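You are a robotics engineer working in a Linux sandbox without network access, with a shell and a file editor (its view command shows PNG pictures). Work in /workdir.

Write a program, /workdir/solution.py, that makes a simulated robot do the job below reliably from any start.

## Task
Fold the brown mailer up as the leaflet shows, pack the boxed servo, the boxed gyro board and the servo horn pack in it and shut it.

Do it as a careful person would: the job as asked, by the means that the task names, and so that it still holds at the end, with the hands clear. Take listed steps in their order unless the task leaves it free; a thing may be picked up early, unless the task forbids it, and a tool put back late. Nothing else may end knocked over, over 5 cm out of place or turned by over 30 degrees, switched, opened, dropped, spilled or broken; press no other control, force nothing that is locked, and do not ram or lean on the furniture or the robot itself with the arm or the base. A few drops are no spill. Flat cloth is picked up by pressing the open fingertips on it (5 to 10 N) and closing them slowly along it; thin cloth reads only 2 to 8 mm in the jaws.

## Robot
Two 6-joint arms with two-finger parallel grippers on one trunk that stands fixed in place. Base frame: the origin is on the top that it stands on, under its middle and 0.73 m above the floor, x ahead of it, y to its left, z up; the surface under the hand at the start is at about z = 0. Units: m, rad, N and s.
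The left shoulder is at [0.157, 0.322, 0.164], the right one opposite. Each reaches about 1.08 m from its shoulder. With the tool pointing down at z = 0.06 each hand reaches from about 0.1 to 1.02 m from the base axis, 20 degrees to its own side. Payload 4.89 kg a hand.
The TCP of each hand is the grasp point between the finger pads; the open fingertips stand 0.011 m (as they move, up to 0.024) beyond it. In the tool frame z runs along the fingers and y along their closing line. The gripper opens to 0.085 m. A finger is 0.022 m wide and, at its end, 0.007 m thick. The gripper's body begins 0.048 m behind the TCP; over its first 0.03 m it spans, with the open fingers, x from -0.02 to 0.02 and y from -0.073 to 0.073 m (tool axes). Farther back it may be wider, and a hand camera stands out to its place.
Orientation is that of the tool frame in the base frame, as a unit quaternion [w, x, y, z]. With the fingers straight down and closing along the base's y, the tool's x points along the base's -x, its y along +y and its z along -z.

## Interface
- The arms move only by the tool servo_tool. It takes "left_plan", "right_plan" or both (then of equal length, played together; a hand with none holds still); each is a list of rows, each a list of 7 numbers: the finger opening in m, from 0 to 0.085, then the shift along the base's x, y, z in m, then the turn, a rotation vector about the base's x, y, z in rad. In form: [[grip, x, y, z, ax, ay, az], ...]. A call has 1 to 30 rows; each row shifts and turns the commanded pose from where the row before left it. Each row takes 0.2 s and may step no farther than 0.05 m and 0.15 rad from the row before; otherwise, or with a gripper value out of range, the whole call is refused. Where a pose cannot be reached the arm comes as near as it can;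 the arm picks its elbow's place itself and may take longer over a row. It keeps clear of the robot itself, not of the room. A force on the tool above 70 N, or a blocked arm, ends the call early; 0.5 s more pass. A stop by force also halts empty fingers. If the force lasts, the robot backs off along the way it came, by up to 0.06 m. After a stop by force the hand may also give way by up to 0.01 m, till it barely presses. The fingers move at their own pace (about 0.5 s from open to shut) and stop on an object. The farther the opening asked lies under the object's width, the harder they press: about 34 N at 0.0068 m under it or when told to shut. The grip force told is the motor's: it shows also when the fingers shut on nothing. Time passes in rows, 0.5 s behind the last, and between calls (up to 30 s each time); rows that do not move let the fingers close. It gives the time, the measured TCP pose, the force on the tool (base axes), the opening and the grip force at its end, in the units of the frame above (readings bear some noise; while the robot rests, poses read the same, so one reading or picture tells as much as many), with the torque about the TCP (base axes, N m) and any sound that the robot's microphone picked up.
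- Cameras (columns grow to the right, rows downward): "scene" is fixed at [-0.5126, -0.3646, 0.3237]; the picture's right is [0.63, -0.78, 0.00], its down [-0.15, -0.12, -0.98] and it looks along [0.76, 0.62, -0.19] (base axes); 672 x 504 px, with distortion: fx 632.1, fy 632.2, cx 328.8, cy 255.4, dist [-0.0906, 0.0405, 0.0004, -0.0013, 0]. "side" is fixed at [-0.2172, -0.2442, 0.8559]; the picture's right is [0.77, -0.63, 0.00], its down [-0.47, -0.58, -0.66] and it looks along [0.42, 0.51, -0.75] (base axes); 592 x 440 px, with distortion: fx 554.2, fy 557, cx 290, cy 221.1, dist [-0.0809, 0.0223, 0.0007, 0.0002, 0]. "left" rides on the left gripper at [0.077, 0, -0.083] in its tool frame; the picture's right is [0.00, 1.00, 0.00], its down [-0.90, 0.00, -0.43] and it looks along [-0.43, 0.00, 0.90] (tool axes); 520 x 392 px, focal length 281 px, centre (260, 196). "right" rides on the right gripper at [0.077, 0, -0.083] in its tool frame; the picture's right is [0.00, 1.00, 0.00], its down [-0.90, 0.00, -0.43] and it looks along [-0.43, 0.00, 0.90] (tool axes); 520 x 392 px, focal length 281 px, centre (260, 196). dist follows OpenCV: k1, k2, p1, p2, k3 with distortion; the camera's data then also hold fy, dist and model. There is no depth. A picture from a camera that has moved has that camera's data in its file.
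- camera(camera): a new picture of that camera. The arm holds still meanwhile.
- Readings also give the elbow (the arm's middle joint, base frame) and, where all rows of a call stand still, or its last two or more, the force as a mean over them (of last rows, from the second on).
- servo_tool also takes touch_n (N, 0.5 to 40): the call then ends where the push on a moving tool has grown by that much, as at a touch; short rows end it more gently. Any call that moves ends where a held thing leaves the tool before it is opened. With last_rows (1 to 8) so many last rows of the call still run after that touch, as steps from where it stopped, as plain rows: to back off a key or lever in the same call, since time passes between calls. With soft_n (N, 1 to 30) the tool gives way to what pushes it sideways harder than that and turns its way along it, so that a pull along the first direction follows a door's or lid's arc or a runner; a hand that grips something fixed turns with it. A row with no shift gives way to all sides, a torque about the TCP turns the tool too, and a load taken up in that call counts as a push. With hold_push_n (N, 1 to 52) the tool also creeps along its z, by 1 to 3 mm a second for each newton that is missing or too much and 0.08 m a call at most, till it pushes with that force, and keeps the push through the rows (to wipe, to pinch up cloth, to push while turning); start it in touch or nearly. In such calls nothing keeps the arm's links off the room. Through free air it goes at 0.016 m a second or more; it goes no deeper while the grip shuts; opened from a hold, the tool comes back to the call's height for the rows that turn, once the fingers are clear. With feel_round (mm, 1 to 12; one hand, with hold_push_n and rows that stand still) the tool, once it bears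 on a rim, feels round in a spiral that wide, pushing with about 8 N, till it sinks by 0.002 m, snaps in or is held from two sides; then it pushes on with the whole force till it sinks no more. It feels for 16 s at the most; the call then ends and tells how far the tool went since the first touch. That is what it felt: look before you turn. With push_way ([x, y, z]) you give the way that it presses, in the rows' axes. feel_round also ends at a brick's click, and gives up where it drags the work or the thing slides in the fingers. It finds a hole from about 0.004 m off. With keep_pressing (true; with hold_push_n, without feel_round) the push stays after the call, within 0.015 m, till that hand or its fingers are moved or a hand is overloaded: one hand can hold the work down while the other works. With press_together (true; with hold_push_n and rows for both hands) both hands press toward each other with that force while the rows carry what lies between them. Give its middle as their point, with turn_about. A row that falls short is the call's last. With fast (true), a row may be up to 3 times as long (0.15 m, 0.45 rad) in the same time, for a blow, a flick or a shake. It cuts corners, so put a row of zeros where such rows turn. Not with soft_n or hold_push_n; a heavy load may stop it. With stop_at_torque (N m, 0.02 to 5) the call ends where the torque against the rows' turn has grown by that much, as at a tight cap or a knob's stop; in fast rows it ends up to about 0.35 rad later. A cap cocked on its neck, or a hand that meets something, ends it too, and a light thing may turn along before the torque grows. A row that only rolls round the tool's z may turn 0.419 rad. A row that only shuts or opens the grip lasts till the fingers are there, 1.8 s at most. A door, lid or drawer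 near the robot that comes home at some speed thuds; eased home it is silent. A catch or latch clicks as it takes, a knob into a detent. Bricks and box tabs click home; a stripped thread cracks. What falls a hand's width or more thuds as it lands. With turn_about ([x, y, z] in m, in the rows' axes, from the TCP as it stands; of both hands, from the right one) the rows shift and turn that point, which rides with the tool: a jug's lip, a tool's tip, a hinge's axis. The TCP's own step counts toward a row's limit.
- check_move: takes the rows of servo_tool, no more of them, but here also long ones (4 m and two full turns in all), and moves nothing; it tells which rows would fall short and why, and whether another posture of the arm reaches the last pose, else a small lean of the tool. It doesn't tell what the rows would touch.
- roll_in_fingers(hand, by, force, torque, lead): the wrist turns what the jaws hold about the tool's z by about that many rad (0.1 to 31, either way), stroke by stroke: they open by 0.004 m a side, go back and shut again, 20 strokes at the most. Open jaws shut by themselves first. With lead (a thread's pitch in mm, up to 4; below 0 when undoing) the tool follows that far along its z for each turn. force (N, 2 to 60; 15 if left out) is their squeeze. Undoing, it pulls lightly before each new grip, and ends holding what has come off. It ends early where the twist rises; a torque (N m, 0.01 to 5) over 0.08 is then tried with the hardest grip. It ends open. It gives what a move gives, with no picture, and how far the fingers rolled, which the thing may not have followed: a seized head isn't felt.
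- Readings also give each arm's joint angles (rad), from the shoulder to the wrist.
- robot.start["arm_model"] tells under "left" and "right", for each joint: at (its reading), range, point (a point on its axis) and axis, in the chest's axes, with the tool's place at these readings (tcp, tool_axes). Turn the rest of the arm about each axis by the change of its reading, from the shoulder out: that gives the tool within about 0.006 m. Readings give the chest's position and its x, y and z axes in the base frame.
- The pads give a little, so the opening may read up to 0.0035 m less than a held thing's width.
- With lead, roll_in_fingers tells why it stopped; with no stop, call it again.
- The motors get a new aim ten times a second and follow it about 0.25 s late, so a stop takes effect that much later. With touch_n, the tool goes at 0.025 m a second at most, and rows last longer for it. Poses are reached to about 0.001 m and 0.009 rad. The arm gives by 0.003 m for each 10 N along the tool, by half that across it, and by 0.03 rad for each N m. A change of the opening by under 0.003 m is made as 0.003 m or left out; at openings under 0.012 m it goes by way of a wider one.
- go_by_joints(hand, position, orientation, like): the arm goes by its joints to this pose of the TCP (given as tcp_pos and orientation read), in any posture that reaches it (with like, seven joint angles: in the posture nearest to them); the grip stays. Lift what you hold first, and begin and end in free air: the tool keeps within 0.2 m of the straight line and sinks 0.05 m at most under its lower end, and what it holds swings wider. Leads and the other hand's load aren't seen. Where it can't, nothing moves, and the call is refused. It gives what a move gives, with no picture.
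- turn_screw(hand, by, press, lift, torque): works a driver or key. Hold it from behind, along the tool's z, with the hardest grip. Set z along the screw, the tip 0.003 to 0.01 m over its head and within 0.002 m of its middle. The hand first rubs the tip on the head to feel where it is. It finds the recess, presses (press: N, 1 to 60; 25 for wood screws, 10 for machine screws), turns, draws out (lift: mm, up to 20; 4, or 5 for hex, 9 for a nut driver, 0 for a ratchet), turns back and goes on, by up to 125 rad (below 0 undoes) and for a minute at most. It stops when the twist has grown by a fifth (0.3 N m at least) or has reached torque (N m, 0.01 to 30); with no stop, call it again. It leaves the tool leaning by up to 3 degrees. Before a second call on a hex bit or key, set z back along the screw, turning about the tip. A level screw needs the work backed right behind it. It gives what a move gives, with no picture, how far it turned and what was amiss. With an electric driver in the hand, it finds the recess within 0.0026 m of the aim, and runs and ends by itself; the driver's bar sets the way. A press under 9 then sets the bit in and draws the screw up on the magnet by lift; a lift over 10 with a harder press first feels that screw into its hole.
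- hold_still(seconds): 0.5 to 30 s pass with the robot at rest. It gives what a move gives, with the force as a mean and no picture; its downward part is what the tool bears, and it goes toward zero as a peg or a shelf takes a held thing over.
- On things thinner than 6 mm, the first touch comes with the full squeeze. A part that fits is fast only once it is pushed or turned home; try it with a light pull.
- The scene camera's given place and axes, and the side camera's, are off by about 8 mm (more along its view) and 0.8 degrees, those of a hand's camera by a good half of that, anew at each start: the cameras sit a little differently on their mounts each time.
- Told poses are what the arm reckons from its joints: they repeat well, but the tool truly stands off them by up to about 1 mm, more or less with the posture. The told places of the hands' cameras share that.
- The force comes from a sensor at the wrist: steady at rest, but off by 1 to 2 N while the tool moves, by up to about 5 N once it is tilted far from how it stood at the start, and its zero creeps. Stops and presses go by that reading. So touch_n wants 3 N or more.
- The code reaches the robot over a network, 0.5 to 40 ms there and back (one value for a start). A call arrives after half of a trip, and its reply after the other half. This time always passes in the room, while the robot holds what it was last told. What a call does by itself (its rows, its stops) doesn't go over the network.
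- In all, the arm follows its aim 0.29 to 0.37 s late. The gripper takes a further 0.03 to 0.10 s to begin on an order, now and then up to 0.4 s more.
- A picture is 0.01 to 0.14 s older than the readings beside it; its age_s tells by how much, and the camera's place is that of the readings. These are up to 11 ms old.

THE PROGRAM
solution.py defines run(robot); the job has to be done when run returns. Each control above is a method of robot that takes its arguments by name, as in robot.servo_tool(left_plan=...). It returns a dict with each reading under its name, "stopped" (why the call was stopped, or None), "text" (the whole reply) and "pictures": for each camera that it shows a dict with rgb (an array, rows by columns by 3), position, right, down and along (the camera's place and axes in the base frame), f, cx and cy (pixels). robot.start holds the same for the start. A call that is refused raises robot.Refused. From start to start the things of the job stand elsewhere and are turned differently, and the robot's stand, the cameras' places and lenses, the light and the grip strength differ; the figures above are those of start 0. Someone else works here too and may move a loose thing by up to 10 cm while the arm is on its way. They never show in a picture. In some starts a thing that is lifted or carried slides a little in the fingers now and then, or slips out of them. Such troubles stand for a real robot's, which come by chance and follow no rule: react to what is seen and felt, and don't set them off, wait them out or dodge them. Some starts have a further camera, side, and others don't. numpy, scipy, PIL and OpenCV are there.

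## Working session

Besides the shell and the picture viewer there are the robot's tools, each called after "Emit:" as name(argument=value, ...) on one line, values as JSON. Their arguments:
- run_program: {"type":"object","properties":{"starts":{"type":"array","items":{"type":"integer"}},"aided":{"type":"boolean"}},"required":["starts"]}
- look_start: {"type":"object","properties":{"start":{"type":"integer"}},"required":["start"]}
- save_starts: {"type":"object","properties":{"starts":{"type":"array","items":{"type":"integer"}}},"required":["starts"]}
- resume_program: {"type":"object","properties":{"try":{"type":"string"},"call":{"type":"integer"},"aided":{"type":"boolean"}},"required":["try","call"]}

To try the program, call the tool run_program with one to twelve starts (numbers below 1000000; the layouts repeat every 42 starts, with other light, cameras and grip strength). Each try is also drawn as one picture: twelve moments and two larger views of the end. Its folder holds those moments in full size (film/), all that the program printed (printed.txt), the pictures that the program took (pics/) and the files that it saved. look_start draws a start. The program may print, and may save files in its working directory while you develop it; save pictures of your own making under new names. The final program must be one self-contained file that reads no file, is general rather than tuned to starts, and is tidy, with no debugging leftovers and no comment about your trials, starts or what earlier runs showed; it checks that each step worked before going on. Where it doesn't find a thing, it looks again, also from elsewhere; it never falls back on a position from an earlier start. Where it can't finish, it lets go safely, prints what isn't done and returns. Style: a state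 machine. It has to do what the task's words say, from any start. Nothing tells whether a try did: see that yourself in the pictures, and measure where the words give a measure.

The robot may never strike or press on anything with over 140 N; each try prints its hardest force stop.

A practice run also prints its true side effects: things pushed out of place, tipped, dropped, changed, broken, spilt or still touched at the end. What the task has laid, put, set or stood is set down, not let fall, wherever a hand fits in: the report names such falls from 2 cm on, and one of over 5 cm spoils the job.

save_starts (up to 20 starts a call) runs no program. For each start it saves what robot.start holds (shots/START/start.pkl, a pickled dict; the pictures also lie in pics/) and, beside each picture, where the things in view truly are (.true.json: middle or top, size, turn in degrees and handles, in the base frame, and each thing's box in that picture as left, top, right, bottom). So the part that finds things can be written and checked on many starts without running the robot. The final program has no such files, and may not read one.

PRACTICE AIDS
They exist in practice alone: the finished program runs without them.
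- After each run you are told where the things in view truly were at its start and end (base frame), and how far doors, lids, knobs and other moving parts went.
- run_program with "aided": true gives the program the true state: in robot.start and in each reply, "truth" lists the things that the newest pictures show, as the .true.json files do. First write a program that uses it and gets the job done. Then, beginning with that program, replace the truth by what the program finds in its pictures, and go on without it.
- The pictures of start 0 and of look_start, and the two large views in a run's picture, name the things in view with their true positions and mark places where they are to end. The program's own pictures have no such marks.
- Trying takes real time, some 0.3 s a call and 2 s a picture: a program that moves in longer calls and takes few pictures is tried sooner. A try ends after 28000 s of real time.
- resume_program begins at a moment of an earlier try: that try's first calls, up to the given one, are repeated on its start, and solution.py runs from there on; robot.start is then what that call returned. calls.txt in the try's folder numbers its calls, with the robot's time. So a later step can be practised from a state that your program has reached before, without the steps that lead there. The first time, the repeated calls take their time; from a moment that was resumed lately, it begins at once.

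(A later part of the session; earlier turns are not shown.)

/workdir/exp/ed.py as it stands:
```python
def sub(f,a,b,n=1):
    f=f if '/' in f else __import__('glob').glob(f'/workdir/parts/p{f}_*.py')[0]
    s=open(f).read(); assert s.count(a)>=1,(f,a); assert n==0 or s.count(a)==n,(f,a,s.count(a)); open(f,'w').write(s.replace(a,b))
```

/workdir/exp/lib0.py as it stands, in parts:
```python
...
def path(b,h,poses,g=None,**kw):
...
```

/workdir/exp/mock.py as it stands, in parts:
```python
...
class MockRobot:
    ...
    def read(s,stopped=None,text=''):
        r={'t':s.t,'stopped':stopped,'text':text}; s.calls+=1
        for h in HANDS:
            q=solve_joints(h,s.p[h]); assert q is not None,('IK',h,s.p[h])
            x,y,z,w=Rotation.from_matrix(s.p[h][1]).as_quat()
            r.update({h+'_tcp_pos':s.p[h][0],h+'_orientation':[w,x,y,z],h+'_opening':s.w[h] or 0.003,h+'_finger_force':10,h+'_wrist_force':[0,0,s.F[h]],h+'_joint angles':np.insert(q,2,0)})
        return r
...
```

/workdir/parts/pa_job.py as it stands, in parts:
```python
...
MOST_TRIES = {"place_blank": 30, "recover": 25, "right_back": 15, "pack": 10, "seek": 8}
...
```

```bash
cd /workdir && python3 - <<'E'
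import sys
sys.path.insert(0,'exp')
from ed import sub
sub('a','BERTHS = {"boxed servo": (23, 48), "boxed gyro board": (-26, -50), "servo horn pack": (-2, -2)}',
 'BERTHS = {"boxed servo": (23, 44), "boxed gyro board": (-26, -47), "servo horn pack": (-2.5, -2.5)}')
sub('a','''        if self.tries[state] > MOST_TRIES.get(name, 5) or self.tries[NoWay, state] > 3 or self.tries[Knock, state] > 1:
''','''        unplanned = self.tries[NoWay, state]
        if self.tries[state] - unplanned > MOST_TRIES.get(name, 5) or unplanned > 5 or self.tries[Knock, state] > 1:
''')
E
cat parts/p9_work.py
```

```text
# ---------------------------------------------------------------- working

SKIMMING = 0.001


class Worker:
    """Carries strokes out, moves the mailer and the parts about, and keeps the scene up to date."""

    def __init__(self, robot):
        self.arms = Arms(robot)
        self.eyes = Eyes(self.arms)
        self.scene = None
        self.holder, self.hold = None, None
        self.carrier, self.load = None, None
        self.free_front = 0.0
        self.lost = {}
        self.wanted = ()
        self.trails = {hand: [] for hand in HANDS}
        self.rests = {hand: 0 for hand in HANDS}
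        self.just_found = False
        self.entry = None

    # moving

    def cloud(self):
        return self.scene.cloud() if self.scene else UNSEEN

    def travel(self, hand, pose):
        self.trails[hand] = []
        margins = (0.035, self.scene.inset) if hand == self.carrier else ()
        for _ in range(3):
            if not self.arms.travel(hand, pose, self.arms.surroundings(hand, self.cloud(), *margins)):
                break
            self.check_load()
            if self.arms.miss(hand, pose) < 0.006:
                return
        if self.scene and (joints := solve_joints(hand, pose)) is not None:
            self.scene.barred.append((hand, joints))
        raise NoWay(f"there is no free way for the {hand} hand")

    def rest(self, hand):
        pose = skeleton(hand, RESTS[self.rests[hand]])[0]
        if self.arms.miss(hand, pose) > 0.01:
            self.travel(hand, pose)

    def retire(self, hand):
        """Takes a hand to its waiting posture; where the other one bars the way, that one draws back first."""
        try:
            self.rest(hand)
        except NoWay:
            self.rests[other(hand)] = 0
            self.rest(other(hand))
            self.rest(hand)

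    def make_way(self, fit):
        self.rests[other(fit.hand)] = fit.rest

    def go(self, hand, pose, opening=None):
        """Takes a hand to a pose, with the other one out of the way unless it holds the mailer."""
        if self.holder != other(hand):
            self.retire(other(hand))
        if opening is not None:
            self.arms.grip[hand] = opening
        self.travel(hand, pose)

    def pass_keys(self, hand, keys, step, **options):
        """Goes through (pose, opening) keys and tells how many it passed; card that slips off the fingers does not stop it."""
        passed = 0
        for _ in range(8):
            poses, openings = zip(*keys[passed:])
            if self.arms.follow(hand, poses, step, None if hand == self.carrier else openings, **options):
                return len(keys)
            self.check_load()
            passed += int(np.argmin([self.arms.miss(hand, pose) + abs(self.arms.opening(hand) - opening) for pose, opening in keys[passed:]]))
            if "left the tool" not in self.arms.reading["stopped"]:
                break
            passed = min(passed + 1, len(keys) - 1)
        return passed

    def through(self, hand, keys, step, **options):
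        """Goes through keys, and keeps them as the trail by which the hand can get out again."""
        self.trails[hand] = self.trails[hand] or keys[:1]
        passed = self.pass_keys(hand, keys, step, **options)
        self.trails[hand] += keys[:passed]
        if passed < len(keys):
            raise Trouble(f"the {hand} hand was stopped")

    def play(self, hand, keys, step=0.02, frame=None, shift=0.0, **options):
        placed = [((frame or self.scene.mailer).place(pose), opening) for pose, opening, _ in keys]
        self.through(hand, [((place + shift, axes), opening) for (place, axes), opening in placed], step, **options)

    def feel_down(self, hand, depth, force=4):
        if self.arms.shift(hand, -depth * UP, 0.002, touch_n=force):
            raise Trouble(f"the {hand} hand felt nothing under it")

    def approach(self, hand, stroke, shift=0.0):
        """Comes to the start of a stroke on the mailer, with a last glance at it on the way."""
        pose, opening, _ = stroke.parts["come"][0]
        self.go(hand, self.scene.mailer.place(pose), opening)
        self.glance(hand)
        self.entry = hand, self.arms.joints(hand)
        self.play(hand, stroke.parts["come"], shift=shift)

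    def leave(self, hand, stroke):
        self.play(hand, stroke.parts["leave"], 0.025)
        self.trails[hand] = []

    def back_out(self):
        """Puts down what is carried, and takes both hands out of the mailer the way they went in."""
        if self.carrier:
            self.put_aside()
        for hand in sorted(HANDS, key=lambda name: name == self.holder):
            if hand == self.holder:
                self.release()
            elif trail := self.trails[hand]:
                del trail[len(trail) - self.pass_keys(hand, trail[::-1], 0.012):]
                if trail:
                    raise Trouble(f"the {hand} hand is stuck")

    # looking

    def view(self, points, distance, slants, hands=HANDS, least=0.75):
        """A picture of the points from the best free place, or None; a hand that hides too many of them lets go."""
        if self.holder:
            neighbours = {other(self.holder): self.arms.body(self.holder)}
            share, hand, pose = self.eyes.best_view(neighbours, points, distance, slants, self.cloud())
            if share < least:
                self.release()
        if not self.holder:
            neighbours = {hand: RESTING[other(hand)][self.rests[other(hand)]] for hand in hands}
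            share, hand, pose = self.eyes.best_view(neighbours, points, distance, slants, self.cloud())
        if hand is None:
            return None
        try:
            self.go(hand, pose)
        except NoWay:
            return None
        return self.eyes.take(hand)

    def view_twice(self, hand, points, distance, slants):
        """A list of one pair of pictures taken a little apart, or an empty one."""
        first = self.view(points, distance, slants, (hand,))
        if not first:
            return []
        (place, axes), space = self.arms.aim[hand], self.arms.surroundings(hand, self.cloud())
        beside = [(place + 0.05 * heading(angle * DEG), axes) for angle in (135, 45, 225, 315)]
        self.arms.follow(hand, [max(beside, key=lambda pose: min(0.0, space.room(solve_joints(hand, pose))))] * 2, 0.03)
        return [(first, self.eyes.take(hand))]

    def survey(self, slants):
        """Finds the table, what stands on it, the flat mailer and the parts."""
        for hand in HANDS:
            self.arms.shift(hand, max(0.0, CLEAR_HEIGHT - self.arms.aim[hand][0][2]) * UP, 0.045)
        pairs, behind = [], []
        for hand in HANDS[::-1]:
            behind += self.view_twice(hand, BEHIND_SHOULDERS[hand], 0.42, FROM_AROUND)
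            for spot in SURVEY[hand]:
                pairs += self.view_twice(hand, np.array([*spot, 0.0]) + 0.28 * PATCH, SURVEY_HEIGHT, slants)
        pictures = [picture for pair in pairs for picture in pair]
        self.eyes.settle_colours(pictures)
        blank = self.eyes.find_blank(pictures)
        if blank is None:
            raise Trouble("the mailer is not in sight")
        standing = np.vstack([standing_points(*pair) for pair in pairs + behind])
        table = Scene(table_bounds(pictures[::2], blank), FAR_AWAY, blank)
        parts = {name: part for name in PARTS for part in [best_part(pictures, name, table)] if part}
        known = cKDTree(np.vstack([blank.cloud()] + [part.cloud() for part in parts.values()])[:, :2])
        standing = standing[(standing[:, 2] > 0.07) | (known.query(standing[:, :2])[0] > 0.015)]
        self.scene = Scene((table.low, table.high), obstacle_cloud(standing), blank)
        self.scene.parts = parts

    def glance(self, hand):
        """Makes sure, by a picture from where the hand is, that nobody has moved the mailer."""
        if not self.holder and not self.just_found:
            found = fit_mailer([self.eyes.take(hand)], self.scene.mailer, self.eyes.mounts, (14, 8, 4))
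            if found.count > 40 and (found.agreement < 0.25 or found.mailer.apart(self.scene.mailer) > 0.008):
                raise Trouble("the mailer is not where it was")

    def look(self, expected=None, doubtful=()):
        """Measures the mailer's place and the folds that should have come to the expected angles; gives the pictures."""
        belief = self.scene.mailer = self.scene.mailer.bent(expected or {})
        views = [FROM_ABOVE, *(from_aside(belief, *bearings) for bearings in ((45, 135), (225, 315), (0,), (180,)))]
        pictures = []
        for count, slants in enumerate(views, 1):
            pictures += filter(None, [self.view(belief.cloud()[::8], 0.42, slants, least=0.5 if pictures else 0.75)])
            if pictures and count in ((1, 3) if is_flat(belief.folds) and not doubtful else (3, 5)):
                mailer = self.eyes.measure(pictures, belief, doubtful or list(expected or ()))
                if mailer:
                    self.scene.mailer = mailer
                    return pictures
        raise Trouble("the mailer does not look as it should")

    def find_part(self, name):
        """Looks for a part where it was last, and then all over the table."""
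        last = self.scene.parts.pop(name, self.lost.pop(name, None))
        spots = [(last.centre[:2], 0.4)] if last else []
        spots += [(spot, 0.5) for hand in HANDS for spot in SURVEY[hand]]
        for slants in (FROM_ABOVE, FROM_AROUND):
            for spot, distance in spots:
                picture = self.view(np.array([*spot, 0.0]) + 0.4 * distance * PATCH, distance, slants)
                part = picture and best_part([picture], name, self.scene, last)
                if part:
                    self.scene.parts[name] = part
                    return part
        raise Trouble(f"the {name} is not in sight")

    # holding and moving the mailer

    def take_hold(self, hand, hold):
        if (hand, hold.spot) == (self.holder, self.hold and self.hold.spot):
            return
        self.release()
        mailer = self.scene.mailer
        if "press" in hold.notes:
            self.approach(hand, hold)
            self.arms.shift(hand, -0.02 * UP, 0.004, touch_n=5)
            self.arms.stand(hand, 6, hold_push_n=hold.notes["press"], keep_pressing=True, push_way=[0, 0, -1])
            held = self.arms.force(hand)[2] > 0.5 * hold.notes["press"]
        else:
            self.free_front = mailer.folds["front"]
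            self.approach(hand, hold, -0.049 * np.cos(self.free_front * DEG) * mailer.axes[:, 1])
            self.play(hand, hold.parts["hold"] * 3, 0.006)
            held = 0.0012 < self.arms.opening(hand) < 0.006
            self.scene.mailer = mailer.bent({"front": 90.0})
        self.holder, self.hold = hand, hold
        if not held:
            raise Trouble("the mailer is not held")

    def release(self):
        if self.holder:
            hand, keys = self.holder, self.hold.parts["come"]
            if "press" not in self.hold.notes and "front" in loose_folds(self.scene.mailer.folds):
                self.scene.mailer = self.scene.mailer.bent({"front": self.free_front})
            self.holder, self.hold = None, None
            self.arms.set_grip(hand, keys[0][1], 3)
            self.play(hand, keys[::-1], 0.03)
            self.trails[hand] = []

    def prepare(self, operation, *later):
        """A fit for an operation, with the mailer moved to where there is one and the parts out of the way."""
        scene, fit, self.wanted = self.scene, None, (operation, *later)
        if self.holder:
            kept = [hold for hold in operation.holds if hold.spot == self.hold.spot]
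            fit = kept and scene.fit(scene.mailer, Operation(operation.strokes, kept, (other(self.holder),)), 0.003)
        fit = fit or scene.fit(scene.mailer, operation)
        if not fit:
            self.carry(self.wanted)
            fit = scene.fit(scene.mailer, operation, -0.004)
            if not fit:
                raise NoWay("the arms have no room")
        self.clear_away(footprint(scene.mailer, fit, operation.card))
        if fit.hold:
            self.take_hold(other(fit.hand), fit.hold)
        else:
            self.release()
        self.make_way(fit)
        return fit

    def carry(self, operations, elsewhere=False):
        """Slides the mailer, held by its front wall, to the nearest place that suits the operations."""
        self.release()
        scene = self.scene
        jammed = [part for part in scene.parts.values() if not scene.fit_grasp(part, any_grasps(part.name))]
        plan = scene.beset_by(jammed).plan_move(operations, jammed, 0.07 * elsewhere)
        if plan is None:
            raise NoWay("there is no place with room for the arms")
        fit, places = plan
        low = card_dots(scene.mailer.folds)
        self.clear_away(np.vstack([place.world(low[low[:, 2] < 30]) for place in places]), jammed)
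        self.make_way(fit)
        self.take_hold(fit.hand, fit.stroke)
        grip = fit.stroke.parts["hold"][0][0]
        arrived = self.arms.follow(fit.hand, [place.place(grip) for place in places], 0.014)
        stand = min(places, key=lambda place: self.arms.miss(fit.hand, place.place(grip)))
        scene.mailer = Mailer(stand.centre, stand.yaw, scene.mailer.folds)
        if not arrived or not self.arms.squeezes(fit.hand):
            raise Trouble("the mailer did not come along")
        self.release()

    def push_blank(self, fit):
        hand, stroke = fit.hand, fit.stroke
        self.make_way(fit)
        self.approach(hand, stroke)
        self.feel_down(hand, 0.016)
        keys = stroke.parts["push"]
        table = self.arms.pose(hand)[0][2] - keys[0][0][0][2]
        self.arms.shift(hand, SKIMMING * UP)
        self.play(hand, keys, 0.01, shift=(table + SKIMMING) * UP, touch_n=25)
        self.leave(hand, stroke)

    # handling the parts

    def clear_away(self, busy, spared=()):
        """Parks the parts that lie in the way."""
        tree = cKDTree(busy[:, :2])
        for name, part in list(self.scene.parts.items()):
            if part not in spared and tree.query(part.cloud()[:, :2])[0].min() < 0.025:
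                self.park(name, busy)

    def park(self, name, busy=FAR_AWAY):
        self.release()
        plan = self.scene.plan_parking(self.scene.parts[name], busy)
        if plan is None:
            raise NoWay(f"the {name} cannot be moved")
        grasp, *parking = plan
        self.pick(name, grasp)
        self.set_on_table(*parking)

    def pick(self, name, grasp):
        hand, keys, span = grasp.hand, grasp.stroke.parts["come"], grasp.stroke.notes["span"]
        expected = self.scene.parts[name]
        self.make_way(grasp)
        self.go(hand, expected.place(keys[0][0]), keys[0][1])
        part = best_part([self.eyes.take(hand)], name, self.scene, expected)
        if part is None or np.linalg.norm(part.centre - expected.centre) > 0.02:
            self.find_part(name)
            raise Trouble(f"the {name} has been moved")
        self.scene.parts[name] = part
        if not self.scene.fit_grasp(part, [grasp.stroke], (hand,)):
            raise Trouble(f"the {name} lies out of this grasp's reach")
        self.play(hand, keys, frame=part)
        self.arms.set_grip(hand, span - 0.004, 4)
        if not self.arms.squeezes(hand) or not -0.005 < self.arms.opening(hand) - span < 0.009:
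            self.lose(name, part)
            raise Trouble(f"the {name} is not in the fingers")
        self.carrier, self.load = hand, (name, grasp.stroke)
        del self.scene.parts[name]
        self.play(hand, keys[::-1], frame=part)
        self.check_load()

    def lose(self, name, near):
        """Notes that a part has to be looked for, and where first."""
        self.scene.parts.pop(name, None)
        self.lost[name] = near

    def check_load(self):
        """Notes where a part has slipped out of the fingers."""
        hand = self.carrier
        if hand and not self.arms.squeezes(hand):
            name = self.load[0]
            self.carrier, self.load, self.trails[hand] = None, None, self.trails[hand][:1]
            self.lose(name, Part(name, self.arms.tip(hand), 0.0))
            raise Trouble(f"the {name} has slipped out")

    def set_down(self, frame, keys, opening):
        """Lowers the carried part along the keys till it bears, and lets go of it."""
        hand = self.carrier
        self.play(hand, keys, frame=frame)
        self.arms.shift(hand, -0.022 * UP, 0.002, touch_n=3)
        self.check_load()
        self.carrier, self.load = None, None
        self.arms.set_grip(hand, opening, 3)

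    def set_on_table(self, place, fit):
        hand, (name, stroke) = self.carrier, self.load
        first, _, (last, opening, folds) = keys = stroke.parts["come"]
        self.make_way(fit)
        self.go(hand, place.place(first[0]))
        self.set_down(place, [first, ((last[0] + 0.012 * UP, last[1]), opening, folds)], opening)
        self.scene.parts[name] = place
        self.play(hand, keys[-2::-1], frame=place)
        self.trails[hand] = []

    def put_aside(self):
        """Sets the carried part down on the nearest free place of the table."""
        hand, (name, stroke) = self.carrier, self.load
        self.through(hand, self.trails[hand][:1] or [(self.arms.pose(hand), 0.0)], 0.012)
        parking = self.scene.free_place(Part(name, self.arms.tip(hand), 0.0), hand, stroke, FAR_AWAY)
        if parking is None:
            raise Trouble(f"there is no free place for the {name}")
        self.set_on_table(*parking)
```

```bash
cd /workdir && cat exp/aid.py; cat mk.sh; ./mk.sh && python3 -c "import ast;ast.parse(open('solution.py').read())" && python3 -m pyflakes solution.py
```

```text
# ---- development helpers
import pickle, os, time, traceback
np.set_printoptions(suppress=True, legacy='1.25')
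RESUME, STOP, TROUBLES = None, None, 8
def truth_of(res):
    t = res.get('truth') or []; t = t['things'] if isinstance(t, dict) else t
    return {x['name'].replace('brown mailer ', ''): x for x in t}
def short(n): return n.replace('front wall','front').replace('back wall','back').replace('tuck flap','flap').replace('outer wall','outer').replace('inner wall','inner').replace('wall top','top').replace('lid wing','wing')
def abbr(n): return ''.join(w[0] for w in n.split()).upper() if ' ' in n else n
def notes(r): return [l[:110] for l in r['text'].split('\n') if l and not l.startswith(('t:', 'left_', 'right_', 'chest', 'left joints', 'right joints', 'stops so far'))]
def ps(m): return f'({m.centre[0]:.3f},{m.centre[1]:.3f},{m.yaw/DEG%360:.1f})'
def true_mailer(t):
    f = {short(k): v['now'] for k, v in t.items() if 'now' in v and short(k) in PANELS}; pose = None
    for k in ('front wall', 'back wall'):
        if k in t:
            a = np.array(t[k]['axis']); yaw = np.arctan2(a[1], a[0]) + (np.pi if k == 'front wall' else 0)
            pose = (np.array(t[k]['pivot']) + turn(yaw * UP)[:, 1] * (0.0565 if k == 'front wall' else -0.0565), yaw)
    if 'brown mailer' in t: pose = (t['brown mailer']['centre'], t['brown mailer']['yaw'] * DEG)
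    return pose, f
FITS = []; _measure = measure_mailer
def measure_mailer(*a):
    FITS.append(_measure(*a))
    if FITS[-1].agreement < GOOD_FIT: print(f'    poor fit {FITS[-1].agreement:.2f}/{FITS[-1].count} of {len(a[0])} pictures')
    return FITS[-1]
class Spy:
    def __init__(s, robot): s.robot = robot; s.start = robot.start; s.Refused = robot.Refused; s.last = None; s.n = 0; s.hp = ''
    def __getattr__(s, name):
        def call(**k):
            r = s.last = getattr(s.robot, name)(**k); s.n += 1
            hp = [l for l in r['text'].split('\n') if 'hardest' in l]
            if hp and hp[0].split('hardest', 1)[1] != s.hp: s.hp = hp[0].split('hardest', 1)[1]; print(f'    #{s.n} PRESS', s.hp[:150])
            if name != 'camera' and ((r['stopped'] and 'touch_n' not in k) or 'heard' in r['text']): print(f'    #{s.n} t={r["t"]}', notes(r))
            return r
        return call
class DevJob(Job):
    def __init__(s, robot):
        s.spy = Spy(robot); Job.__init__(s, s.spy); s.tag = ''; s.t = {}; s.log = []; s.k = 0; take = s.eyes.take
        def logged(hand):
            p = take(hand); r = s.spy.last; t = truth_of(r); s.t.update(t); m = s.scene and s.scene.mailer
            d = {k: v for k, v in r['pictures'][hand].items() if k != 'rgb'}
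            s.log.append(dict(hand=hand, data=d, png=cv2.imencode('.png', p.rgb)[1], joints={h: s.arms.joints(h) for h in HANDS}, opening={h: s.arms.opening(h) for h in HANDS},
                              truth=t, tag=s.tag, state=s.now, n=s.spy.n, belief=m and (m.centre, m.yaw, dict(m.folds)), mounts={h: s.eyes.mounts.errors.reshape(2, 6)[k] for k, h in enumerate(HANDS)}, greys=dict(s.eyes.greys)))
            return p
        s.eyes.take = logged; s.now = None; s.cpu = time.process_time()
    def flush(s):
        if s.log: pickle.dump(s.log, open(f'log_{s.k:03d}.pkl', 'wb')); s.log = []
    def next_state(s):
        s.flush(); s.k += 1; sc = s.scene
        pickle.dump(dict(scene=sc and ((sc.low, sc.high), sc.obstacles, (sc.mailer.centre, sc.mailer.yaw, sc.mailer.folds), {n: (p.centre, p.yaw) for n, p in sc.parts.items()}),
                         free_front=s.free_front, done=s.done, rightings=s.rightings, upset=s.upset, rests=s.rests, mounts=(s.eyes.mounts.errors, s.eyes.mounts.sureness), greys=s.eyes.greys, grip=s.arms.grip, holder=s.holder,
                         hold=s.hold and (s.hold.folds, s.hold.touches, s.hold.notes, s.hold.parts)), open(f'state_{s.spy.n:04d}.pkl', 'wb'))
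        s.now = Job.next_state(s)
        print(f'== #{s.spy.n} t={s.arms.reading["t"]:.0f} cpu={time.process_time() - s.cpu:.0f} {time.strftime("%H:%M:%S")}', end=' ')
        if STOP and s.now and (s.now[0] == STOP or (STOP == '*' and s.now[0] not in ('search', 'seek', 'recover'))): raise Trouble('dev stop')
        if s.tries['recover',] > TROUBLES: raise Trouble('dev stop: troubles')
        return s.now
    def resume(s, path):
        d = pickle.load(open(path, 'rb')); b, o, m, parts = d['scene']
        s.scene = Scene(b, o, Mailer(*m)); s.scene.parts = {n: Part(n, *v) for n, v in parts.items()}
        s.eyes.greys, s.arms.grip, s.holder = (d[k] for k in ('greys', 'grip', 'holder'))
        s.done = d['done'] if 'done' in d else d['packed'] | ({'back'} if d['pressed'] else set()) | {x + ' wall' for x in SIDES if is_rolled(m[2], x)}
        s.free_front = d.get('free_front', 84.0)
        s.rightings, s.upset, s.rests = d.get('rightings', int(d.get('righted', 0))), d.get('upset', False), d.get('rests', s.rests)
        s.eyes.mounts = Mounts(np.concatenate([d['mounts'][h] for h in HANDS])) if isinstance(d['mounts'], dict) else Mounts(*d['mounts'])
        if d['hold']: f, t, n, p = d['hold']; s.hold = Stroke(f, t, **n); s.hold.parts = p
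    def compare(s, tag, folds=False):
        pose, f = true_mailer(s.t); m = s.scene.mailer
        if pose is None:
            if folds: print('   ', tag, ps(m), ' '.join(f'{abbr(k)}={v:.0f}' for k, v in m.folds.items() if abs(v) > 3 and abs(v - 90) > 3))
            return None
        e = Mailer(*pose, m.folds | f); d = e.local(m.centre); tilt = s.t.get('brown mailer', {}).get('tilt')
        if folds or e.apart(m) > 0.0025:
            print('   ', tag, ps(e), f'err {d[0]:.1f},{d[1]:.1f},{wrap(m.yaw - e.yaw) / DEG:.1f}', f'tilt {tilt}' if tilt else '',
                  ' '.join(f'{abbr(k)}={v:.0f}({m.folds[k]:.0f})' for k, v in sorted(f.items()) if abs(v - m.folds[k]) > 4 or (k == 'back' and v > 5)) if folds else '')
        return e
    def survey(s, slants):
        s.tag = 'survey'; Job.survey(s, slants); s.compare('survey', True); sc = s.scene
        print('    table', np.round([*sc.low, *sc.high], 2), 'obstacles', len(sc.obstacles), np.round([*sc.obstacles[:-1].min(0, initial=9), *sc.obstacles[:-1].max(0, initial=-9)], 2),
              {n[-5:]: (round(np.linalg.norm(p.centre[:2] - s.t[n]['centre'][:2]) * 1000), round(wrap(2 * (p.yaw - s.t[n]['yaw'] * DEG)) / 2 / DEG)) for n, p in sc.parts.items() if n in s.t})
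    def glance(s, hand):
        s.tag = 'glance'; s.t = {}
        try: Job.glance(s, hand)
        except Trouble: s.compare('glance', True); raise
        if s.t: s.compare('glance')
        s.tag = ''
    def look(s, *a, **k):
        s.tag = 'look'; s.t = {}; measure = s.eyes.measure
        try: return Job.look(s, *a, **k)
        finally: s.compare(f'look {FITS[-1].agreement:.2f}/{FITS[-1].count}' if FITS else 'look', True); s.tag = ''
    def prepare(s, op, *l):
        f = Job.prepare(s, op, *l); print(f'    fit {f.hand[0]}{op.strokes.index(f.stroke)} hold {[h.spot for h in op.holds].index(f.hold.spot) if f.hold else None} room {f.room * 1000:.0f} #{s.spy.n}'); return f
    def carry(s, *ops, **k):
        Job.carry(s, *ops, **k); print(f'    carried to {ps(s.scene.mailer)} #{s.spy.n}')
    def park(s, name, busy=FAR_AWAY):
        s.tag = 'park'; Job.park(s, name, busy); print(f'    parked {name[-5:]} {ps(s.scene.parts[name])} #{s.spy.n}')
    def push_blank(s, fit):
        print('    push', fit.hand, np.round(fit.stroke.parts['push'][0][0][0][:2] * 1000), '->', np.round(fit.stroke.parts['push'][-1][0][0][:2] * 1000)); Job.push_blank(s, fit)
    def place_blank(s):
        look = s.look
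        def told(**k): print('    predicted', ps(s.scene.mailer), 'station', ps(s.station)); look(**k)
        s.look = told
        try: Job.place_blank(s)
        finally: del s.look
def run(robot):
    import contextlib
    with open('out.txt', 'w', buffering=1) as f, contextlib.redirect_stdout(f): dev_run(robot)
    L = open('out.txt').read().split('\n'); print('\n'.join([l[:90] for l in L if l.startswith('  ') and not l.startswith('   ')][:8] + [l[:150] for l in L[-3:]]))
def dev_run(robot):
    job = DevJob(robot)
    if RESUME: job.resume(RESUME)
    try: job.run()
    except Exception: print(traceback.format_exc()[-900:])
    job.flush(); print('calls', job.spy.n, 't', job.arms.reading['t'], 'cpu', round(time.process_time() - job.cpu))
#!/bin/bash
cd /workdir; cat parts/p[1-9a-c]_*.py "$@" > solution.py; python3 -m py_compile solution.py
python3.13: No module named pyflakes
```

Emit:
run_program(starts=[177,168,186,187,190,192,193,195,196,200,202,204], aided=false)

```text
start 177: the program ran to its end; ended at 2035 s after 708 calls; force stops 0; side effects: none; picture: runs/068_start177/film.png
truly, at the start (base frame, m): brown mailer middle [0.02, 0.186, 0.002], turned -99.0 degrees; brown mailer inside top [0.024, 0.186, 0.003], turned -99.0 degrees; boxed gyro board middle [0.106, -0.01, 0.009], turned 171.0 degrees; servo horn pack middle [0.258, -0.004, 0.009], turned -6.0 degrees; mailer leaflet middle [0.482, 0.267, 0.133], turned -99.0 degrees; brown mailer tuck flap middle [0.274, 0.145, 0.002], turned to -0.0 degrees (shut 90.0, open 0.0); light switch rocker middle [0.684, 0.4, 0.463], turned to 7.0 degrees (shut -7.0, open 7.0); brown mailer lid middle [0.192, 0.158, 0.002], turned to -0.0 degrees (shut 90.0, open 0.0); brown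 mailer right lid wing middle [0.176, 0.054, 0.002], turned to 0.0 degrees (shut 90.0, open 0.0); door lever middle [0.722, 0.811, 0.291], turned to -0.0 degrees (shut 0.0, open 40.0); brown mailer left lid wing middle [0.21, 0.262, 0.002], turned to 0.0 degrees (shut 90.0, open 0.0)
truly, at the end (base frame, m): brown mailer middle [0.442, -0.16, 0.002], turned -29.0 degrees; brown mailer inside top [0.444, -0.157, 0.003], turned -29.0 degrees; boxed gyro board middle [0.396, -0.136, 0.012], turned -122.0 degrees; servo horn pack middle [0.438, -0.16, 0.012], turned -118.0 degrees; light switch rocker middle [0.684, 0.4, 0.463], turned to 7.0 degrees (shut -7.0, open 7.0)
truly, parts that move: brown mailer tuck flap turns from 90 (shut) to 0 (open) degrees: -0 at the start, -0 to 114.5 on the way, 88.1 at the end; light switch rocker turns from -7 (shut) to 7 (open) degrees: 7 at the start, 7 to 7 on the way, 7 at the end; brown mailer lid turns from 90 (shut) to 0 (open) degrees: -0 at the start, -11.1 to 91.5 on the way, 91.5 at the end; brown mailer right lid wing turns from 90 (shut) to 0 (open) degrees: 0 at the start, 0 to 158.5 on the way, 93.2 at the end; door lever turns from 0 (shut) to 40 (open) degrees: -0 at the start, -0 to -0 on the way, -0 at the end; brown mailer left lid wing turns from 90 (shut) to 0 (open) degrees: 0 at the start, 0 to 160 on the way, 94.4 at the end; brown mailer left inner wall turns from 90 (shut) to 0 (open) degrees: 0 at the start, 0 to 110.6 on the way, 92.6 at the end; brown mailer left wall top turns from 90 (shut) to 0 (open) degrees: 0 at the start, 0 to 87.9 on the way, 86.7 at the end
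search
place_blank
place_blank
place_blank
place_blank
place_blank
place_blank
place_blank
raise_front
raise_back
raise_back
press_back
fold_ear right back
fold_ear right front
fold_ear left back
  there is no free way for the right hand
recover
fold_ear left back
fold_ear left front
lift_side right
  the mailer is not where it was
recover
lift_side right
right_back right
right_back right
roll_side right
lift_side left
roll_side left
pack boxed servo
pack boxed gyro board
  the boxed gyro board has slipped out
recover
seek boxed gyro board
pack boxed gyro board
pack servo horn pack
fold_wing right
fold_wing left
bend_flap
shut_lid
The mailer is packed and shut.

start 168: the program ran to its end; ended at 1945 s after 676 calls; force stops 0; side effects: none; picture: runs/068_start168/film.png
truly, at the start (base frame, m): brown mailer middle [0.103, 0.221, 0.002], turned -86.0 degrees; boxed servo middle [0.214, 0.443, 0.01], turned -48.0 degrees; brown mailer inside top [0.107, 0.222, 0.003], turned -86.0 degrees; boxed gyro board middle [0.368, -0.091, 0.009], turned -116.0 degrees; servo horn pack middle [0.261, 0.003, 0.009], turned 141.0 degrees; mailer leaflet middle [0.506, 0.22, 0.133], turned -92.0 degrees; brown mailer tuck flap middle [0.36, 0.239, 0.002], turned to -0.0 degrees (shut 90.0, open 0.0); door lever middle [0.772, 0.761, 0.291], turned to -0.0 degrees (shut 0.0, open 40.0); brown mailer right lid wing middle [0.285, 0.129, 0.002], turned to 0.0 degrees (shut 90.0, open 0.0); brown mailer lid middle [0.277, 0.234, 0.002], turned to -0.0 degrees (shut 90.0, open 0.0); light switch rocker middle [0.734, 0.35, 0.463], turned to 7.0 degrees (shut -7.0, open 7.0); brown mailer right back ear middle [0.198, 0.113, 0.002], turned to 0.0 degrees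 (shut 90.0, open 0.0); brown mailer back wall middle [0.191, 0.227, 0.002], turned to -0.0 degrees (shut 90.0, open 0.0); brown mailer left lid wing middle [0.27, 0.339, 0.002], turned to 0.0 degrees (shut 90.0, open 0.0); brown mailer right wall top middle [0.115, 0.062, 0.002], turned to 0.0 degrees (shut 90.0, open 0.0); brown mailer right outer wall middle [0.112, 0.097, 0.002], turned to -0.0 degrees (shut 90.0, open 0.0)
truly, at the end (base frame, m): brown mailer middle [0.32, -0.121, 0.002], turned 105.0 degrees; boxed servo middle [0.31, -0.074, 0.013], turned -165.0 degrees; brown mailer inside top [0.316, -0.122, 0.003], turned 105.0 degrees; boxed gyro board middle [0.335, -0.169, 0.012], turned -168.0 degrees; servo horn pack middle [0.323, -0.123, 0.012], turned 15.0 degrees; light switch rocker middle [0.734, 0.35, 0.463], turned to 7.0 degrees (shut -7.0, open 7.0)
truly, parts that move: brown mailer tuck flap turns from 90 (shut) to 0 (open) degrees: -0 at the start, -0 to 114.5 on the way, 88.3 at the end; door lever turns from 0 (shut) to 40 (open) degrees: -0 at the start, -0 to -0 on the way, -0 at the end; brown mailer right lid wing turns from 90 (shut) to 0 (open) degrees: 0 at the start, 0 to 158.8 on the way, 93.4 at the end; brown mailer lid turns from 90 (shut) to 0 (open) degrees: -0 at the start, -11.9 to 91.3 on the way, 91.3 at the end; light switch rocker turns from -7 (shut) to 7 (open) degrees: 7 at the start, 7 to 7 on the way, 7 at the end; brown mailer right back ear turns from 90 (shut) to 0 (open) degrees: 0 at the start, -46.6 to 155.3 on the way, 89.5 at the end; brown mailer back wall turns from 90 (shut) to 0 (open) degrees: -0 at the start, -0.1 to 153.3 on the way, 91.1 at the end; brown mailer left lid wing turns from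 90 (shut) to 0 (open) degrees: 0 at the start, -0.1 to 159.2 on the way, 93.7 at the end
search
place_blank
  the boxed servo has slipped out
recover
seek boxed servo
place_blank
place_blank
place_blank
place_blank
place_blank
place_blank
raise_front
raise_back
raise_back
press_back
fold_ear left back
fold_ear left front
fold_ear right back
fold_ear right front
lift_side left
right_back left
right_back left
roll_side left
lift_side right
roll_side right
pack boxed servo
pack boxed gyro board
pack servo horn pack
fold_wing right
fold_wing left
bend_flap
shut_lid
The mailer is packed and shut.

start 186: the program ran to its end; ended at 1955 s after 681 calls; force stops 0; side effects: none; picture: runs/068_start186/film.png
truly, at the start (base frame, m): brown mailer middle [0.157, 0.222, 0.002], turned -115.0 degrees; boxed servo middle [0.348, 0.381, 0.01], turned -55.0 degrees; brown mailer inside top [0.16, 0.22, 0.003], turned -115.0 degrees; boxed gyro board middle [0.305, -0.027, 0.009], turned 45.0 degrees; servo horn pack middle [0.141, -0.185, 0.009], turned 119.0 degrees; mailer leaflet middle [0.561, 0.214, 0.133], turned -73.0 degrees; brown mailer tuck flap middle [0.389, 0.112, 0.002], turned to -0.0 degrees (shut 90.0, open 0.0); brown mailer lid middle [0.314, 0.147, 0.002], turned to -0.0 degrees (shut 90.0, open 0.0); brown mailer right lid wing middle [0.27, 0.052, 0.002], turned to 0.0 degrees (shut 90.0, open 0.0); brown mailer left lid wing middle [0.36, 0.242, 0.002], turned to 0.0 degrees (shut 90.0, open 0.0); brown mailer back wall middle [0.236, 0.184, 0.002], turned to -0.0 degrees (shut 90.0, open 0.0); brown mailer right back ear middle [0.186, 0.081, 0.002], turned to 0.0 degrees (shut 90.0, open 0.0); light switch rocker middle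 [0.734, 0.35, 0.463], turned to 7.0 degrees (shut -7.0, open 7.0); brown mailer left back ear middle [0.284, 0.288, 0.002], turned to 0.0 degrees (shut 90.0, open 0.0)
truly, at the end (base frame, m): brown mailer middle [0.361, -0.002, 0.002], turned -76.0 degrees; boxed servo middle [0.371, -0.05, 0.013], turned 14.0 degrees; brown mailer inside top [0.365, -0.001, 0.003], turned -76.0 degrees; boxed gyro board middle [0.346, 0.046, 0.012], turned -169.0 degrees; light switch rocker middle [0.734, 0.35, 0.463], turned to 7.0 degrees (shut -7.0, open 7.0)
truly, parts that move: brown mailer tuck flap turns from 90 (shut) to 0 (open) degrees: -0 at the start, -0.1 to 116 on the way, 88.1 at the end; brown mailer lid turns from 90 (shut) to 0 (open) degrees: -0 at the start, -7.9 to 91.5 on the way, 91.4 at the end; brown mailer right lid wing turns from 90 (shut) to 0 (open) degrees: 0 at the start, 0 to 166 on the way, 91 at the end; brown mailer left lid wing turns from 90 (shut) to 0 (open) degrees: 0 at the start, 0 to 159.3 on the way, 93.9 at the end; brown mailer back wall turns from 90 (shut) to 0 (open) degrees: -0 at the start, -0.1 to 151 on the way, 90.9 at the end; brown mailer right back ear turns from 90 (shut) to 0 (open) degrees: 0 at the start, -38.4 to 153.6 on the way, 89.5 at the end; light switch rocker turns from -7 (shut) to 7 (open) degrees: 7 at the start, 7 to 7 on the way, 7 at the end; brown mailer left back ear turns from 90 (shut) to 0 (open) degrees: 0 at the start, -38.4 to 153.5 on the way, 89.5 at the end
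search
place_blank
  the servo horn pack has slipped out
recover
seek servo horn pack
place_blank
place_blank
place_blank
place_blank
place_blank
place_blank
raise_front
raise_back
raise_back
press_back
fold_ear left back
fold_ear left front
fold_ear right back
fold_ear right front
lift_side left
right_back left
roll_side left
lift_side right
roll_side right
roll_side right
pack boxed servo
pack boxed gyro board
pack servo horn pack
fold_wing right
fold_wing left
bend_flap
shut_lid
The mailer is packed and shut.

start 187: the program ran to its end; ended at 1928 s after 658 calls; force stops 0; side effects: none; picture: runs/068_start187/film.png
truly, at the start (base frame, m): brown mailer middle [0.145, 0.233, 0.002], turned -58.0 degrees; boxed servo middle [0.332, 0.487, 0.01], turned 82.0 degrees; brown mailer inside top [0.148, 0.235, 0.003], turned -58.0 degrees; boxed gyro board middle [0.218, -0.03, 0.009], turned -147.0 degrees; servo horn pack middle [0.169, -0.161, 0.009], turned -151.0 degrees; mailer leaflet middle [0.554, 0.214, 0.133], turned -105.0 degrees; brown mailer right inner wall middle [0.248, 0.068, 0.002], turned to 0.0 degrees (shut 90.0, open 0.0); brown mailer right wall top middle [0.23, 0.097, 0.002], turned to 0.0 degrees (shut 90.0, open 0.0); brown mailer right back ear middle [0.279, 0.181, 0.002], turned to 0.0 degrees (shut 90.0, open 0.0); brown mailer right outer wall middle [0.211, 0.127, 0.002], turned to -0.0 degrees (shut 90.0, open 0.0); brown mailer right lid wing middle [0.349, 0.237, 0.002], turned to 0.0 degrees (shut 90.0, open 0.0); brown mailer tuck flap middle [0.363, 0.369, 0.002], turned to -0.0 degrees (shut 90.0, open 0.0); brown mailer left lid wing middle [0.237, 0.415, 0.002], turned to 0.0 degrees (shut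 90.0, open 0.0); brown mailer right front ear middle [0.133, 0.089, 0.002], turned to -0.0 degrees (shut 90.0, open 0.0); brown mailer lid middle [0.293, 0.325, 0.002], turned to -0.0 degrees (shut 90.0, open 0.0); brown mailer back wall middle [0.219, 0.28, 0.002], turned to -0.0 degrees (shut 90.0, open 0.0)
truly, at the end (base frame, m): brown mailer middle [0.32, -0.119, 0.002], turned 1.0 degrees; boxed servo middle [0.373, -0.122, 0.013], turned -89.0 degrees; brown mailer inside top [0.32, -0.115, 0.003], turned 1.0 degrees; boxed gyro board middle [0.268, -0.121, 0.012], turned 89.0 degrees; servo horn pack middle [0.317, -0.122, 0.012], turned 90.0 degrees
truly, parts that move: brown mailer right inner wall turns from 90 (shut) to 0 (open) degrees: 0 at the start, 0 to 102.5 on the way, 89.4 at the end; brown mailer right wall top turns from 90 (shut) to 0 (open) degrees: 0 at the start, 0 to 91 on the way, 90 at the end; brown mailer right back ear turns from 90 (shut) to 0 (open) degrees: 0 at the start, -45.5 to 156.1 on the way, 89.5 at the end; brown mailer right outer wall turns from 90 (shut) to 0 (open) degrees: -0 at the start, -0.2 to 90.5 on the way, 89.6 at the end; brown mailer right lid wing turns from 90 (shut) to 0 (open) degrees: 0 at the start, 0 to 157.3 on the way, 90.6 at the end; brown mailer tuck flap turns from 90 (shut) to 0 (open) degrees: -0 at the start, -0.1 to 115.1 on the way, 88.1 at the end; brown mailer left lid wing turns from 90 (shut) to 0 (open) degrees: 0 at the start, -0.5 to 157.2 on the way, 90.8 at the end; brown mailer right front ear turns from 90 (shut) to 0 (open) degrees: -0 at the start, -17.7 to 158.3 on the way, 89.5 at the end
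search
place_blank
place_blank
place_blank
place_blank
place_blank
place_blank
place_blank
  the left hand felt nothing under it
recover
place_blank
raise_front
raise_back
raise_back
press_back
fold_ear right back
fold_ear right front
fold_ear left back
fold_ear left front
lift_side right
right_back right
right_back right
roll_side right
lift_side left
roll_side left
pack boxed servo
pack boxed gyro board
pack servo horn pack
fold_wing right
fold_wing left
bend_flap
shut_lid
The mailer is packed and shut.

start 190: the program ran to its end; ended at 1946 s after 660 calls; force stops 0; side effects: none; picture: runs/068_start190/film.png
truly, at the start (base frame, m): brown mailer middle [0.084, 0.158, 0.002], turned -85.0 degrees; boxed servo middle [0.272, 0.428, 0.01], turned 8.0 degrees; brown mailer inside top [0.088, 0.159, 0.003], turned -85.0 degrees; boxed gyro board middle [0.332, -0.182, 0.009], turned 179.0 degrees; servo horn pack middle [0.154, -0.113, 0.009], turned -114.0 degrees; mailer leaflet middle [0.543, 0.192, 0.133], turned -105.0 degrees; brown mailer tuck flap middle [0.34, 0.181, 0.002], turned to -0.0 degrees (shut 90.0, open 0.0); brown mailer right lid wing middle [0.268, 0.069, 0.002], turned to 0.0 degrees (shut 90.0, open 0.0); door lever middle [0.772, 0.761, 0.291], turned to -0.0 degrees (shut 0.0, open 40.0); brown mailer lid middle [0.258, 0.174, 0.002], turned to -0.0 degrees (shut 90.0, open 0.0); light switch rocker middle [0.734, 0.35, 0.463], turned to 7.0 degrees (shut -7.0, open 7.0); brown mailer right back ear middle [0.181, 0.052, 0.002], turned to 0.0 degrees (shut 90.0, open 0.0); brown mailer left lid wing middle [0.249, 0.279, 0.002], turned to 0.0 degrees (shut 90.0, open 0.0); brown mailer back wall middle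 [0.172, 0.166, 0.002], turned to -0.0 degrees (shut 90.0, open 0.0)
truly, at the end (base frame, m): brown mailer middle [0.241, -0.081, 0.002], turned -134.0 degrees; boxed servo middle [0.205, -0.112, 0.013], turned 135.0 degrees; brown mailer inside top [0.244, -0.084, 0.003], turned -134.0 degrees; boxed gyro board middle [0.276, -0.042, 0.012], turned -48.0 degrees; servo horn pack middle [0.242, -0.077, 0.012], turned 136.0 degrees; light switch rocker middle [0.734, 0.35, 0.463], turned to 7.0 degrees (shut -7.0, open 7.0)
truly, parts that move: brown mailer tuck flap turns from 90 (shut) to 0 (open) degrees: -0 at the start, -0 to 113.4 on the way, 88.2 at the end; brown mailer right lid wing turns from 90 (shut) to 0 (open) degrees: 0 at the start, 0 to 158.7 on the way, 93.7 at the end; door lever turns from 0 (shut) to 40 (open) degrees: -0 at the start, -0 to -0 on the way, -0 at the end; brown mailer lid turns from 90 (shut) to 0 (open) degrees: -0 at the start, -11.9 to 91.3 on the way, 91.3 at the end; light switch rocker turns from -7 (shut) to 7 (open) degrees: 7 at the start, 7 to 7 on the way, 7 at the end; brown mailer right back ear turns from 90 (shut) to 0 (open) degrees: 0 at the start, -34.2 to 157.5 on the way, 89.5 at the end; brown mailer left lid wing turns from 90 (shut) to 0 (open) degrees: 0 at the start, 0 to 160.8 on the way, 93.8 at the end; brown mailer back wall turns from 90 (shut) to 0 (open) degrees: -0 at the start, -0.1 to 150.1 on the way, 91.1 at the end
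search
place_blank
  the servo horn pack is not in the fingers
recover
seek servo horn pack
place_blank
  the boxed gyro board has slipped out
recover
seek boxed gyro board
place_blank
place_blank
place_blank
place_blank
place_blank
place_blank
raise_front
raise_back
raise_back
press_back
fold_ear left back
fold_ear right back
fold_ear right front
fold_ear left front
lift_side left
right_back left
roll_side left
lift_side right
roll_side right
pack boxed servo
pack boxed gyro board
pack servo horn pack
  the servo horn pack has slipped out
recover
seek servo horn pack
pack servo horn pack
fold_wing left
fold_wing right
bend_flap
shut_lid
The mailer is packed and shut.

start 192: the program ran to its end; ended at 2244 s after 714 calls; force stops 1, the hardest at 70 N; side effects: none; picture: runs/068_start192/film.png
truly, at the start (base frame, m): brown mailer middle [0.04, 0.225, 0.002], turned -77.0 degrees; boxed servo middle [0.316, 0.412, 0.01], turned 167.0 degrees; brown mailer inside top [0.044, 0.226, 0.003], turned -77.0 degrees; boxed gyro board middle [0.25, 0.076, 0.009], turned -117.0 degrees; servo horn pack middle [0.217, -0.062, 0.009], turned 133.0 degrees; mailer leaflet middle [0.534, 0.141, 0.133], turned -81.0 degrees; brown mailer tuck flap middle [0.29, 0.283, 0.002], turned to -0.0 degrees (shut 90.0, open 0.0); brown mailer left lid wing middle [0.186, 0.367, 0.002], turned to 0.0 degrees (shut 90.0, open 0.0); light switch rocker middle [0.734, 0.45, 0.463], turned to 7.0 degrees (shut -7.0, open 7.0); brown mailer lid middle [0.21, 0.265, 0.002], turned to -0.0 degrees (shut 90.0, open 0.0); brown mailer right lid wing middle [0.234, 0.162, 0.002], turned to 0.0 degrees (shut 90.0, open 0.0); brown mailer left back ear middle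 [0.098, 0.356, 0.002], turned to 0.0 degrees (shut 90.0, open 0.0); brown mailer right back ear middle [0.151, 0.133, 0.002], turned to 0.0 degrees (shut 90.0, open 0.0); brown mailer back wall middle [0.126, 0.245, 0.002], turned to -0.0 degrees (shut 90.0, open 0.0)
truly, at the end (base frame, m): brown mailer middle [0.361, -0.04, 0.002], turned -75.0 degrees; boxed servo middle [0.371, -0.09, 0.013], turned 15.0 degrees; light switch rocker middle [0.734, 0.45, 0.463], turned to 7.0 degrees (shut -7.0, open 7.0)
truly, parts that move: brown mailer tuck flap turns from 90 (shut) to 0 (open) degrees: -0 at the start, -0 to 115.5 on the way, 88.2 at the end; brown mailer left lid wing turns from 90 (shut) to 0 (open) degrees: 0 at the start, 0 to 157.7 on the way, 92.8 at the end; light switch rocker turns from -7 (shut) to 7 (open) degrees: 7 at the start, 7 to 7 on the way, 7 at the end; brown mailer lid turns from 90 (shut) to 0 (open) degrees: -0 at the start, -10.8 to 91.4 on the way, 91.4 at the end; brown mailer right lid wing turns from 90 (shut) to 0 (open) degrees: 0 at the start, 0 to 157.6 on the way, 92.6 at the end; brown mailer left back ear turns from 90 (shut) to 0 (open) degrees: 0 at the start, -32.1 to 154.5 on the way, 89.5 at the end; brown mailer right back ear turns from 90 (shut) to 0 (open) degrees: 0 at the start, -32.1 to 154.6 on the way, 89.5 at the end; brown mailer back wall turns from 90 (shut) to 0 (open) degrees: -0 at the start, -0.1 to 149.4 on the way, 91 at the end
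search
place_blank
place_blank
place_blank
place_blank
place_blank
place_blank
place_blank
place_blank
place_blank
raise_front
raise_back
raise_back
press_back
fold_ear left back
fold_ear left front
fold_ear right back
fold_ear right front
lift_side right
right_back right
right_back right
right_back right
roll_side right
lift_side left
roll_side left
pack boxed servo
pack boxed gyro board
pack servo horn pack
fold_wing left
fold_wing right
bend_flap
shut_lid
The mailer is packed and shut.

start 193: the program ran to its end; ended at 1889 s after 647 calls; force stops 0; side effects: none; picture: runs/068_start193/film.png
truly, at the start (base frame, m): brown mailer middle [0.071, 0.176, 0.002], turned -129.0 degrees; boxed servo middle [0.296, 0.523, 0.01], turned 15.0 degrees; brown mailer inside top [0.074, 0.174, 0.003], turned -129.0 degrees; boxed gyro board middle [0.067, -0.081, 0.009], turned 113.0 degrees; servo horn pack middle [0.319, -0.098, 0.009], turned 125.0 degrees; brown mailer tuck flap middle [0.271, 0.014, 0.002], turned to -0.0 degrees (shut 90.0, open 0.0); brown mailer left lid wing middle [0.273, 0.148, 0.002], turned to 0.0 degrees (shut 90.0, open 0.0); mailer leaflet middle [0.519, 0.357, 0.133], turned -87.0 degrees; brown mailer lid middle [0.207, 0.066, 0.002], turned to -0.0 degrees (shut 90.0, open 0.0); brown mailer left back ear middle [0.211, 0.211, 0.002], turned to 0.0 degrees (shut 90.0, open 0.0); brown mailer back wall middle [0.14, 0.121, 0.002], turned to -0.0 degrees (shut 90.0, open 0.0); brown mailer right lid wing middle [0.141, -0.016, 0.002], turned to 0.0 degrees (shut 90.0, open 0.0)
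truly, at the end (base frame, m): brown mailer middle [0.401, -0.081, 0.002], turned 135.0 degrees; boxed servo middle [0.369, -0.042, 0.013], turned 45.0 degrees; brown mailer inside top [0.398, -0.084, 0.003], turned 135.0 degrees; boxed gyro board middle [0.437, -0.115, 0.012], turned -138.0 degrees; servo horn pack middle [0.403, -0.081, 0.012], turned 44.0 degrees
truly, parts that move: brown mailer tuck flap turns from 90 (shut) to 0 (open) degrees: -0 at the start, -0 to 108.1 on the way, 88.1 at the end; brown mailer left lid wing turns from 90 (shut) to 0 (open) degrees: 0 at the start, 0 to 158 on the way, 93 at the end; brown mailer lid turns from 90 (shut) to 0 (open) degrees: -0 at the start, -12.8 to 91.5 on the way, 91.5 at the end; brown mailer left back ear turns from 90 (shut) to 0 (open) degrees: 0 at the start, -46 to 156.4 on the way, 89.5 at the end; brown mailer back wall turns from 90 (shut) to 0 (open) degrees: -0 at the start, -0.1 to 153 on the way, 90.4 at the end; brown mailer right lid wing turns from 90 (shut) to 0 (open) degrees: 0 at the start, -1.4 to 156.6 on the way, 92.3 at the end; brown mailer right back ear turns from 90 (shut) to 0 (open) degrees: 0 at the start, -46 to 155.8 on the way, 89.5 at the end; brown mailer right outer wall turns from 90 (shut) to 0 (open) degrees: -0 at the start, -0 to 90.4 on the way, 89.6 at the end
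search
place_blank
place_blank
place_blank
place_blank
raise_front
raise_back
raise_back
press_back
fold_ear left back
fold_ear left front
fold_ear right back
  there is no free way for the left hand
recover
fold_ear right back
  there is no free way for the left hand
recover
shift_mailer
fold_ear right back
fold_ear right front
lift_side left
right_back left
right_back left
roll_side left
lift_side right
roll_side right
pack boxed servo
pack boxed gyro board
pack servo horn pack
fold_wing left
fold_wing right
bend_flap
shut_lid
shut_lid
The mailer is packed and shut.

start 195: the program ran to its end; ended at 1617 s after 556 calls; force stops 0; side effects: none; picture: runs/068_start195/film.png
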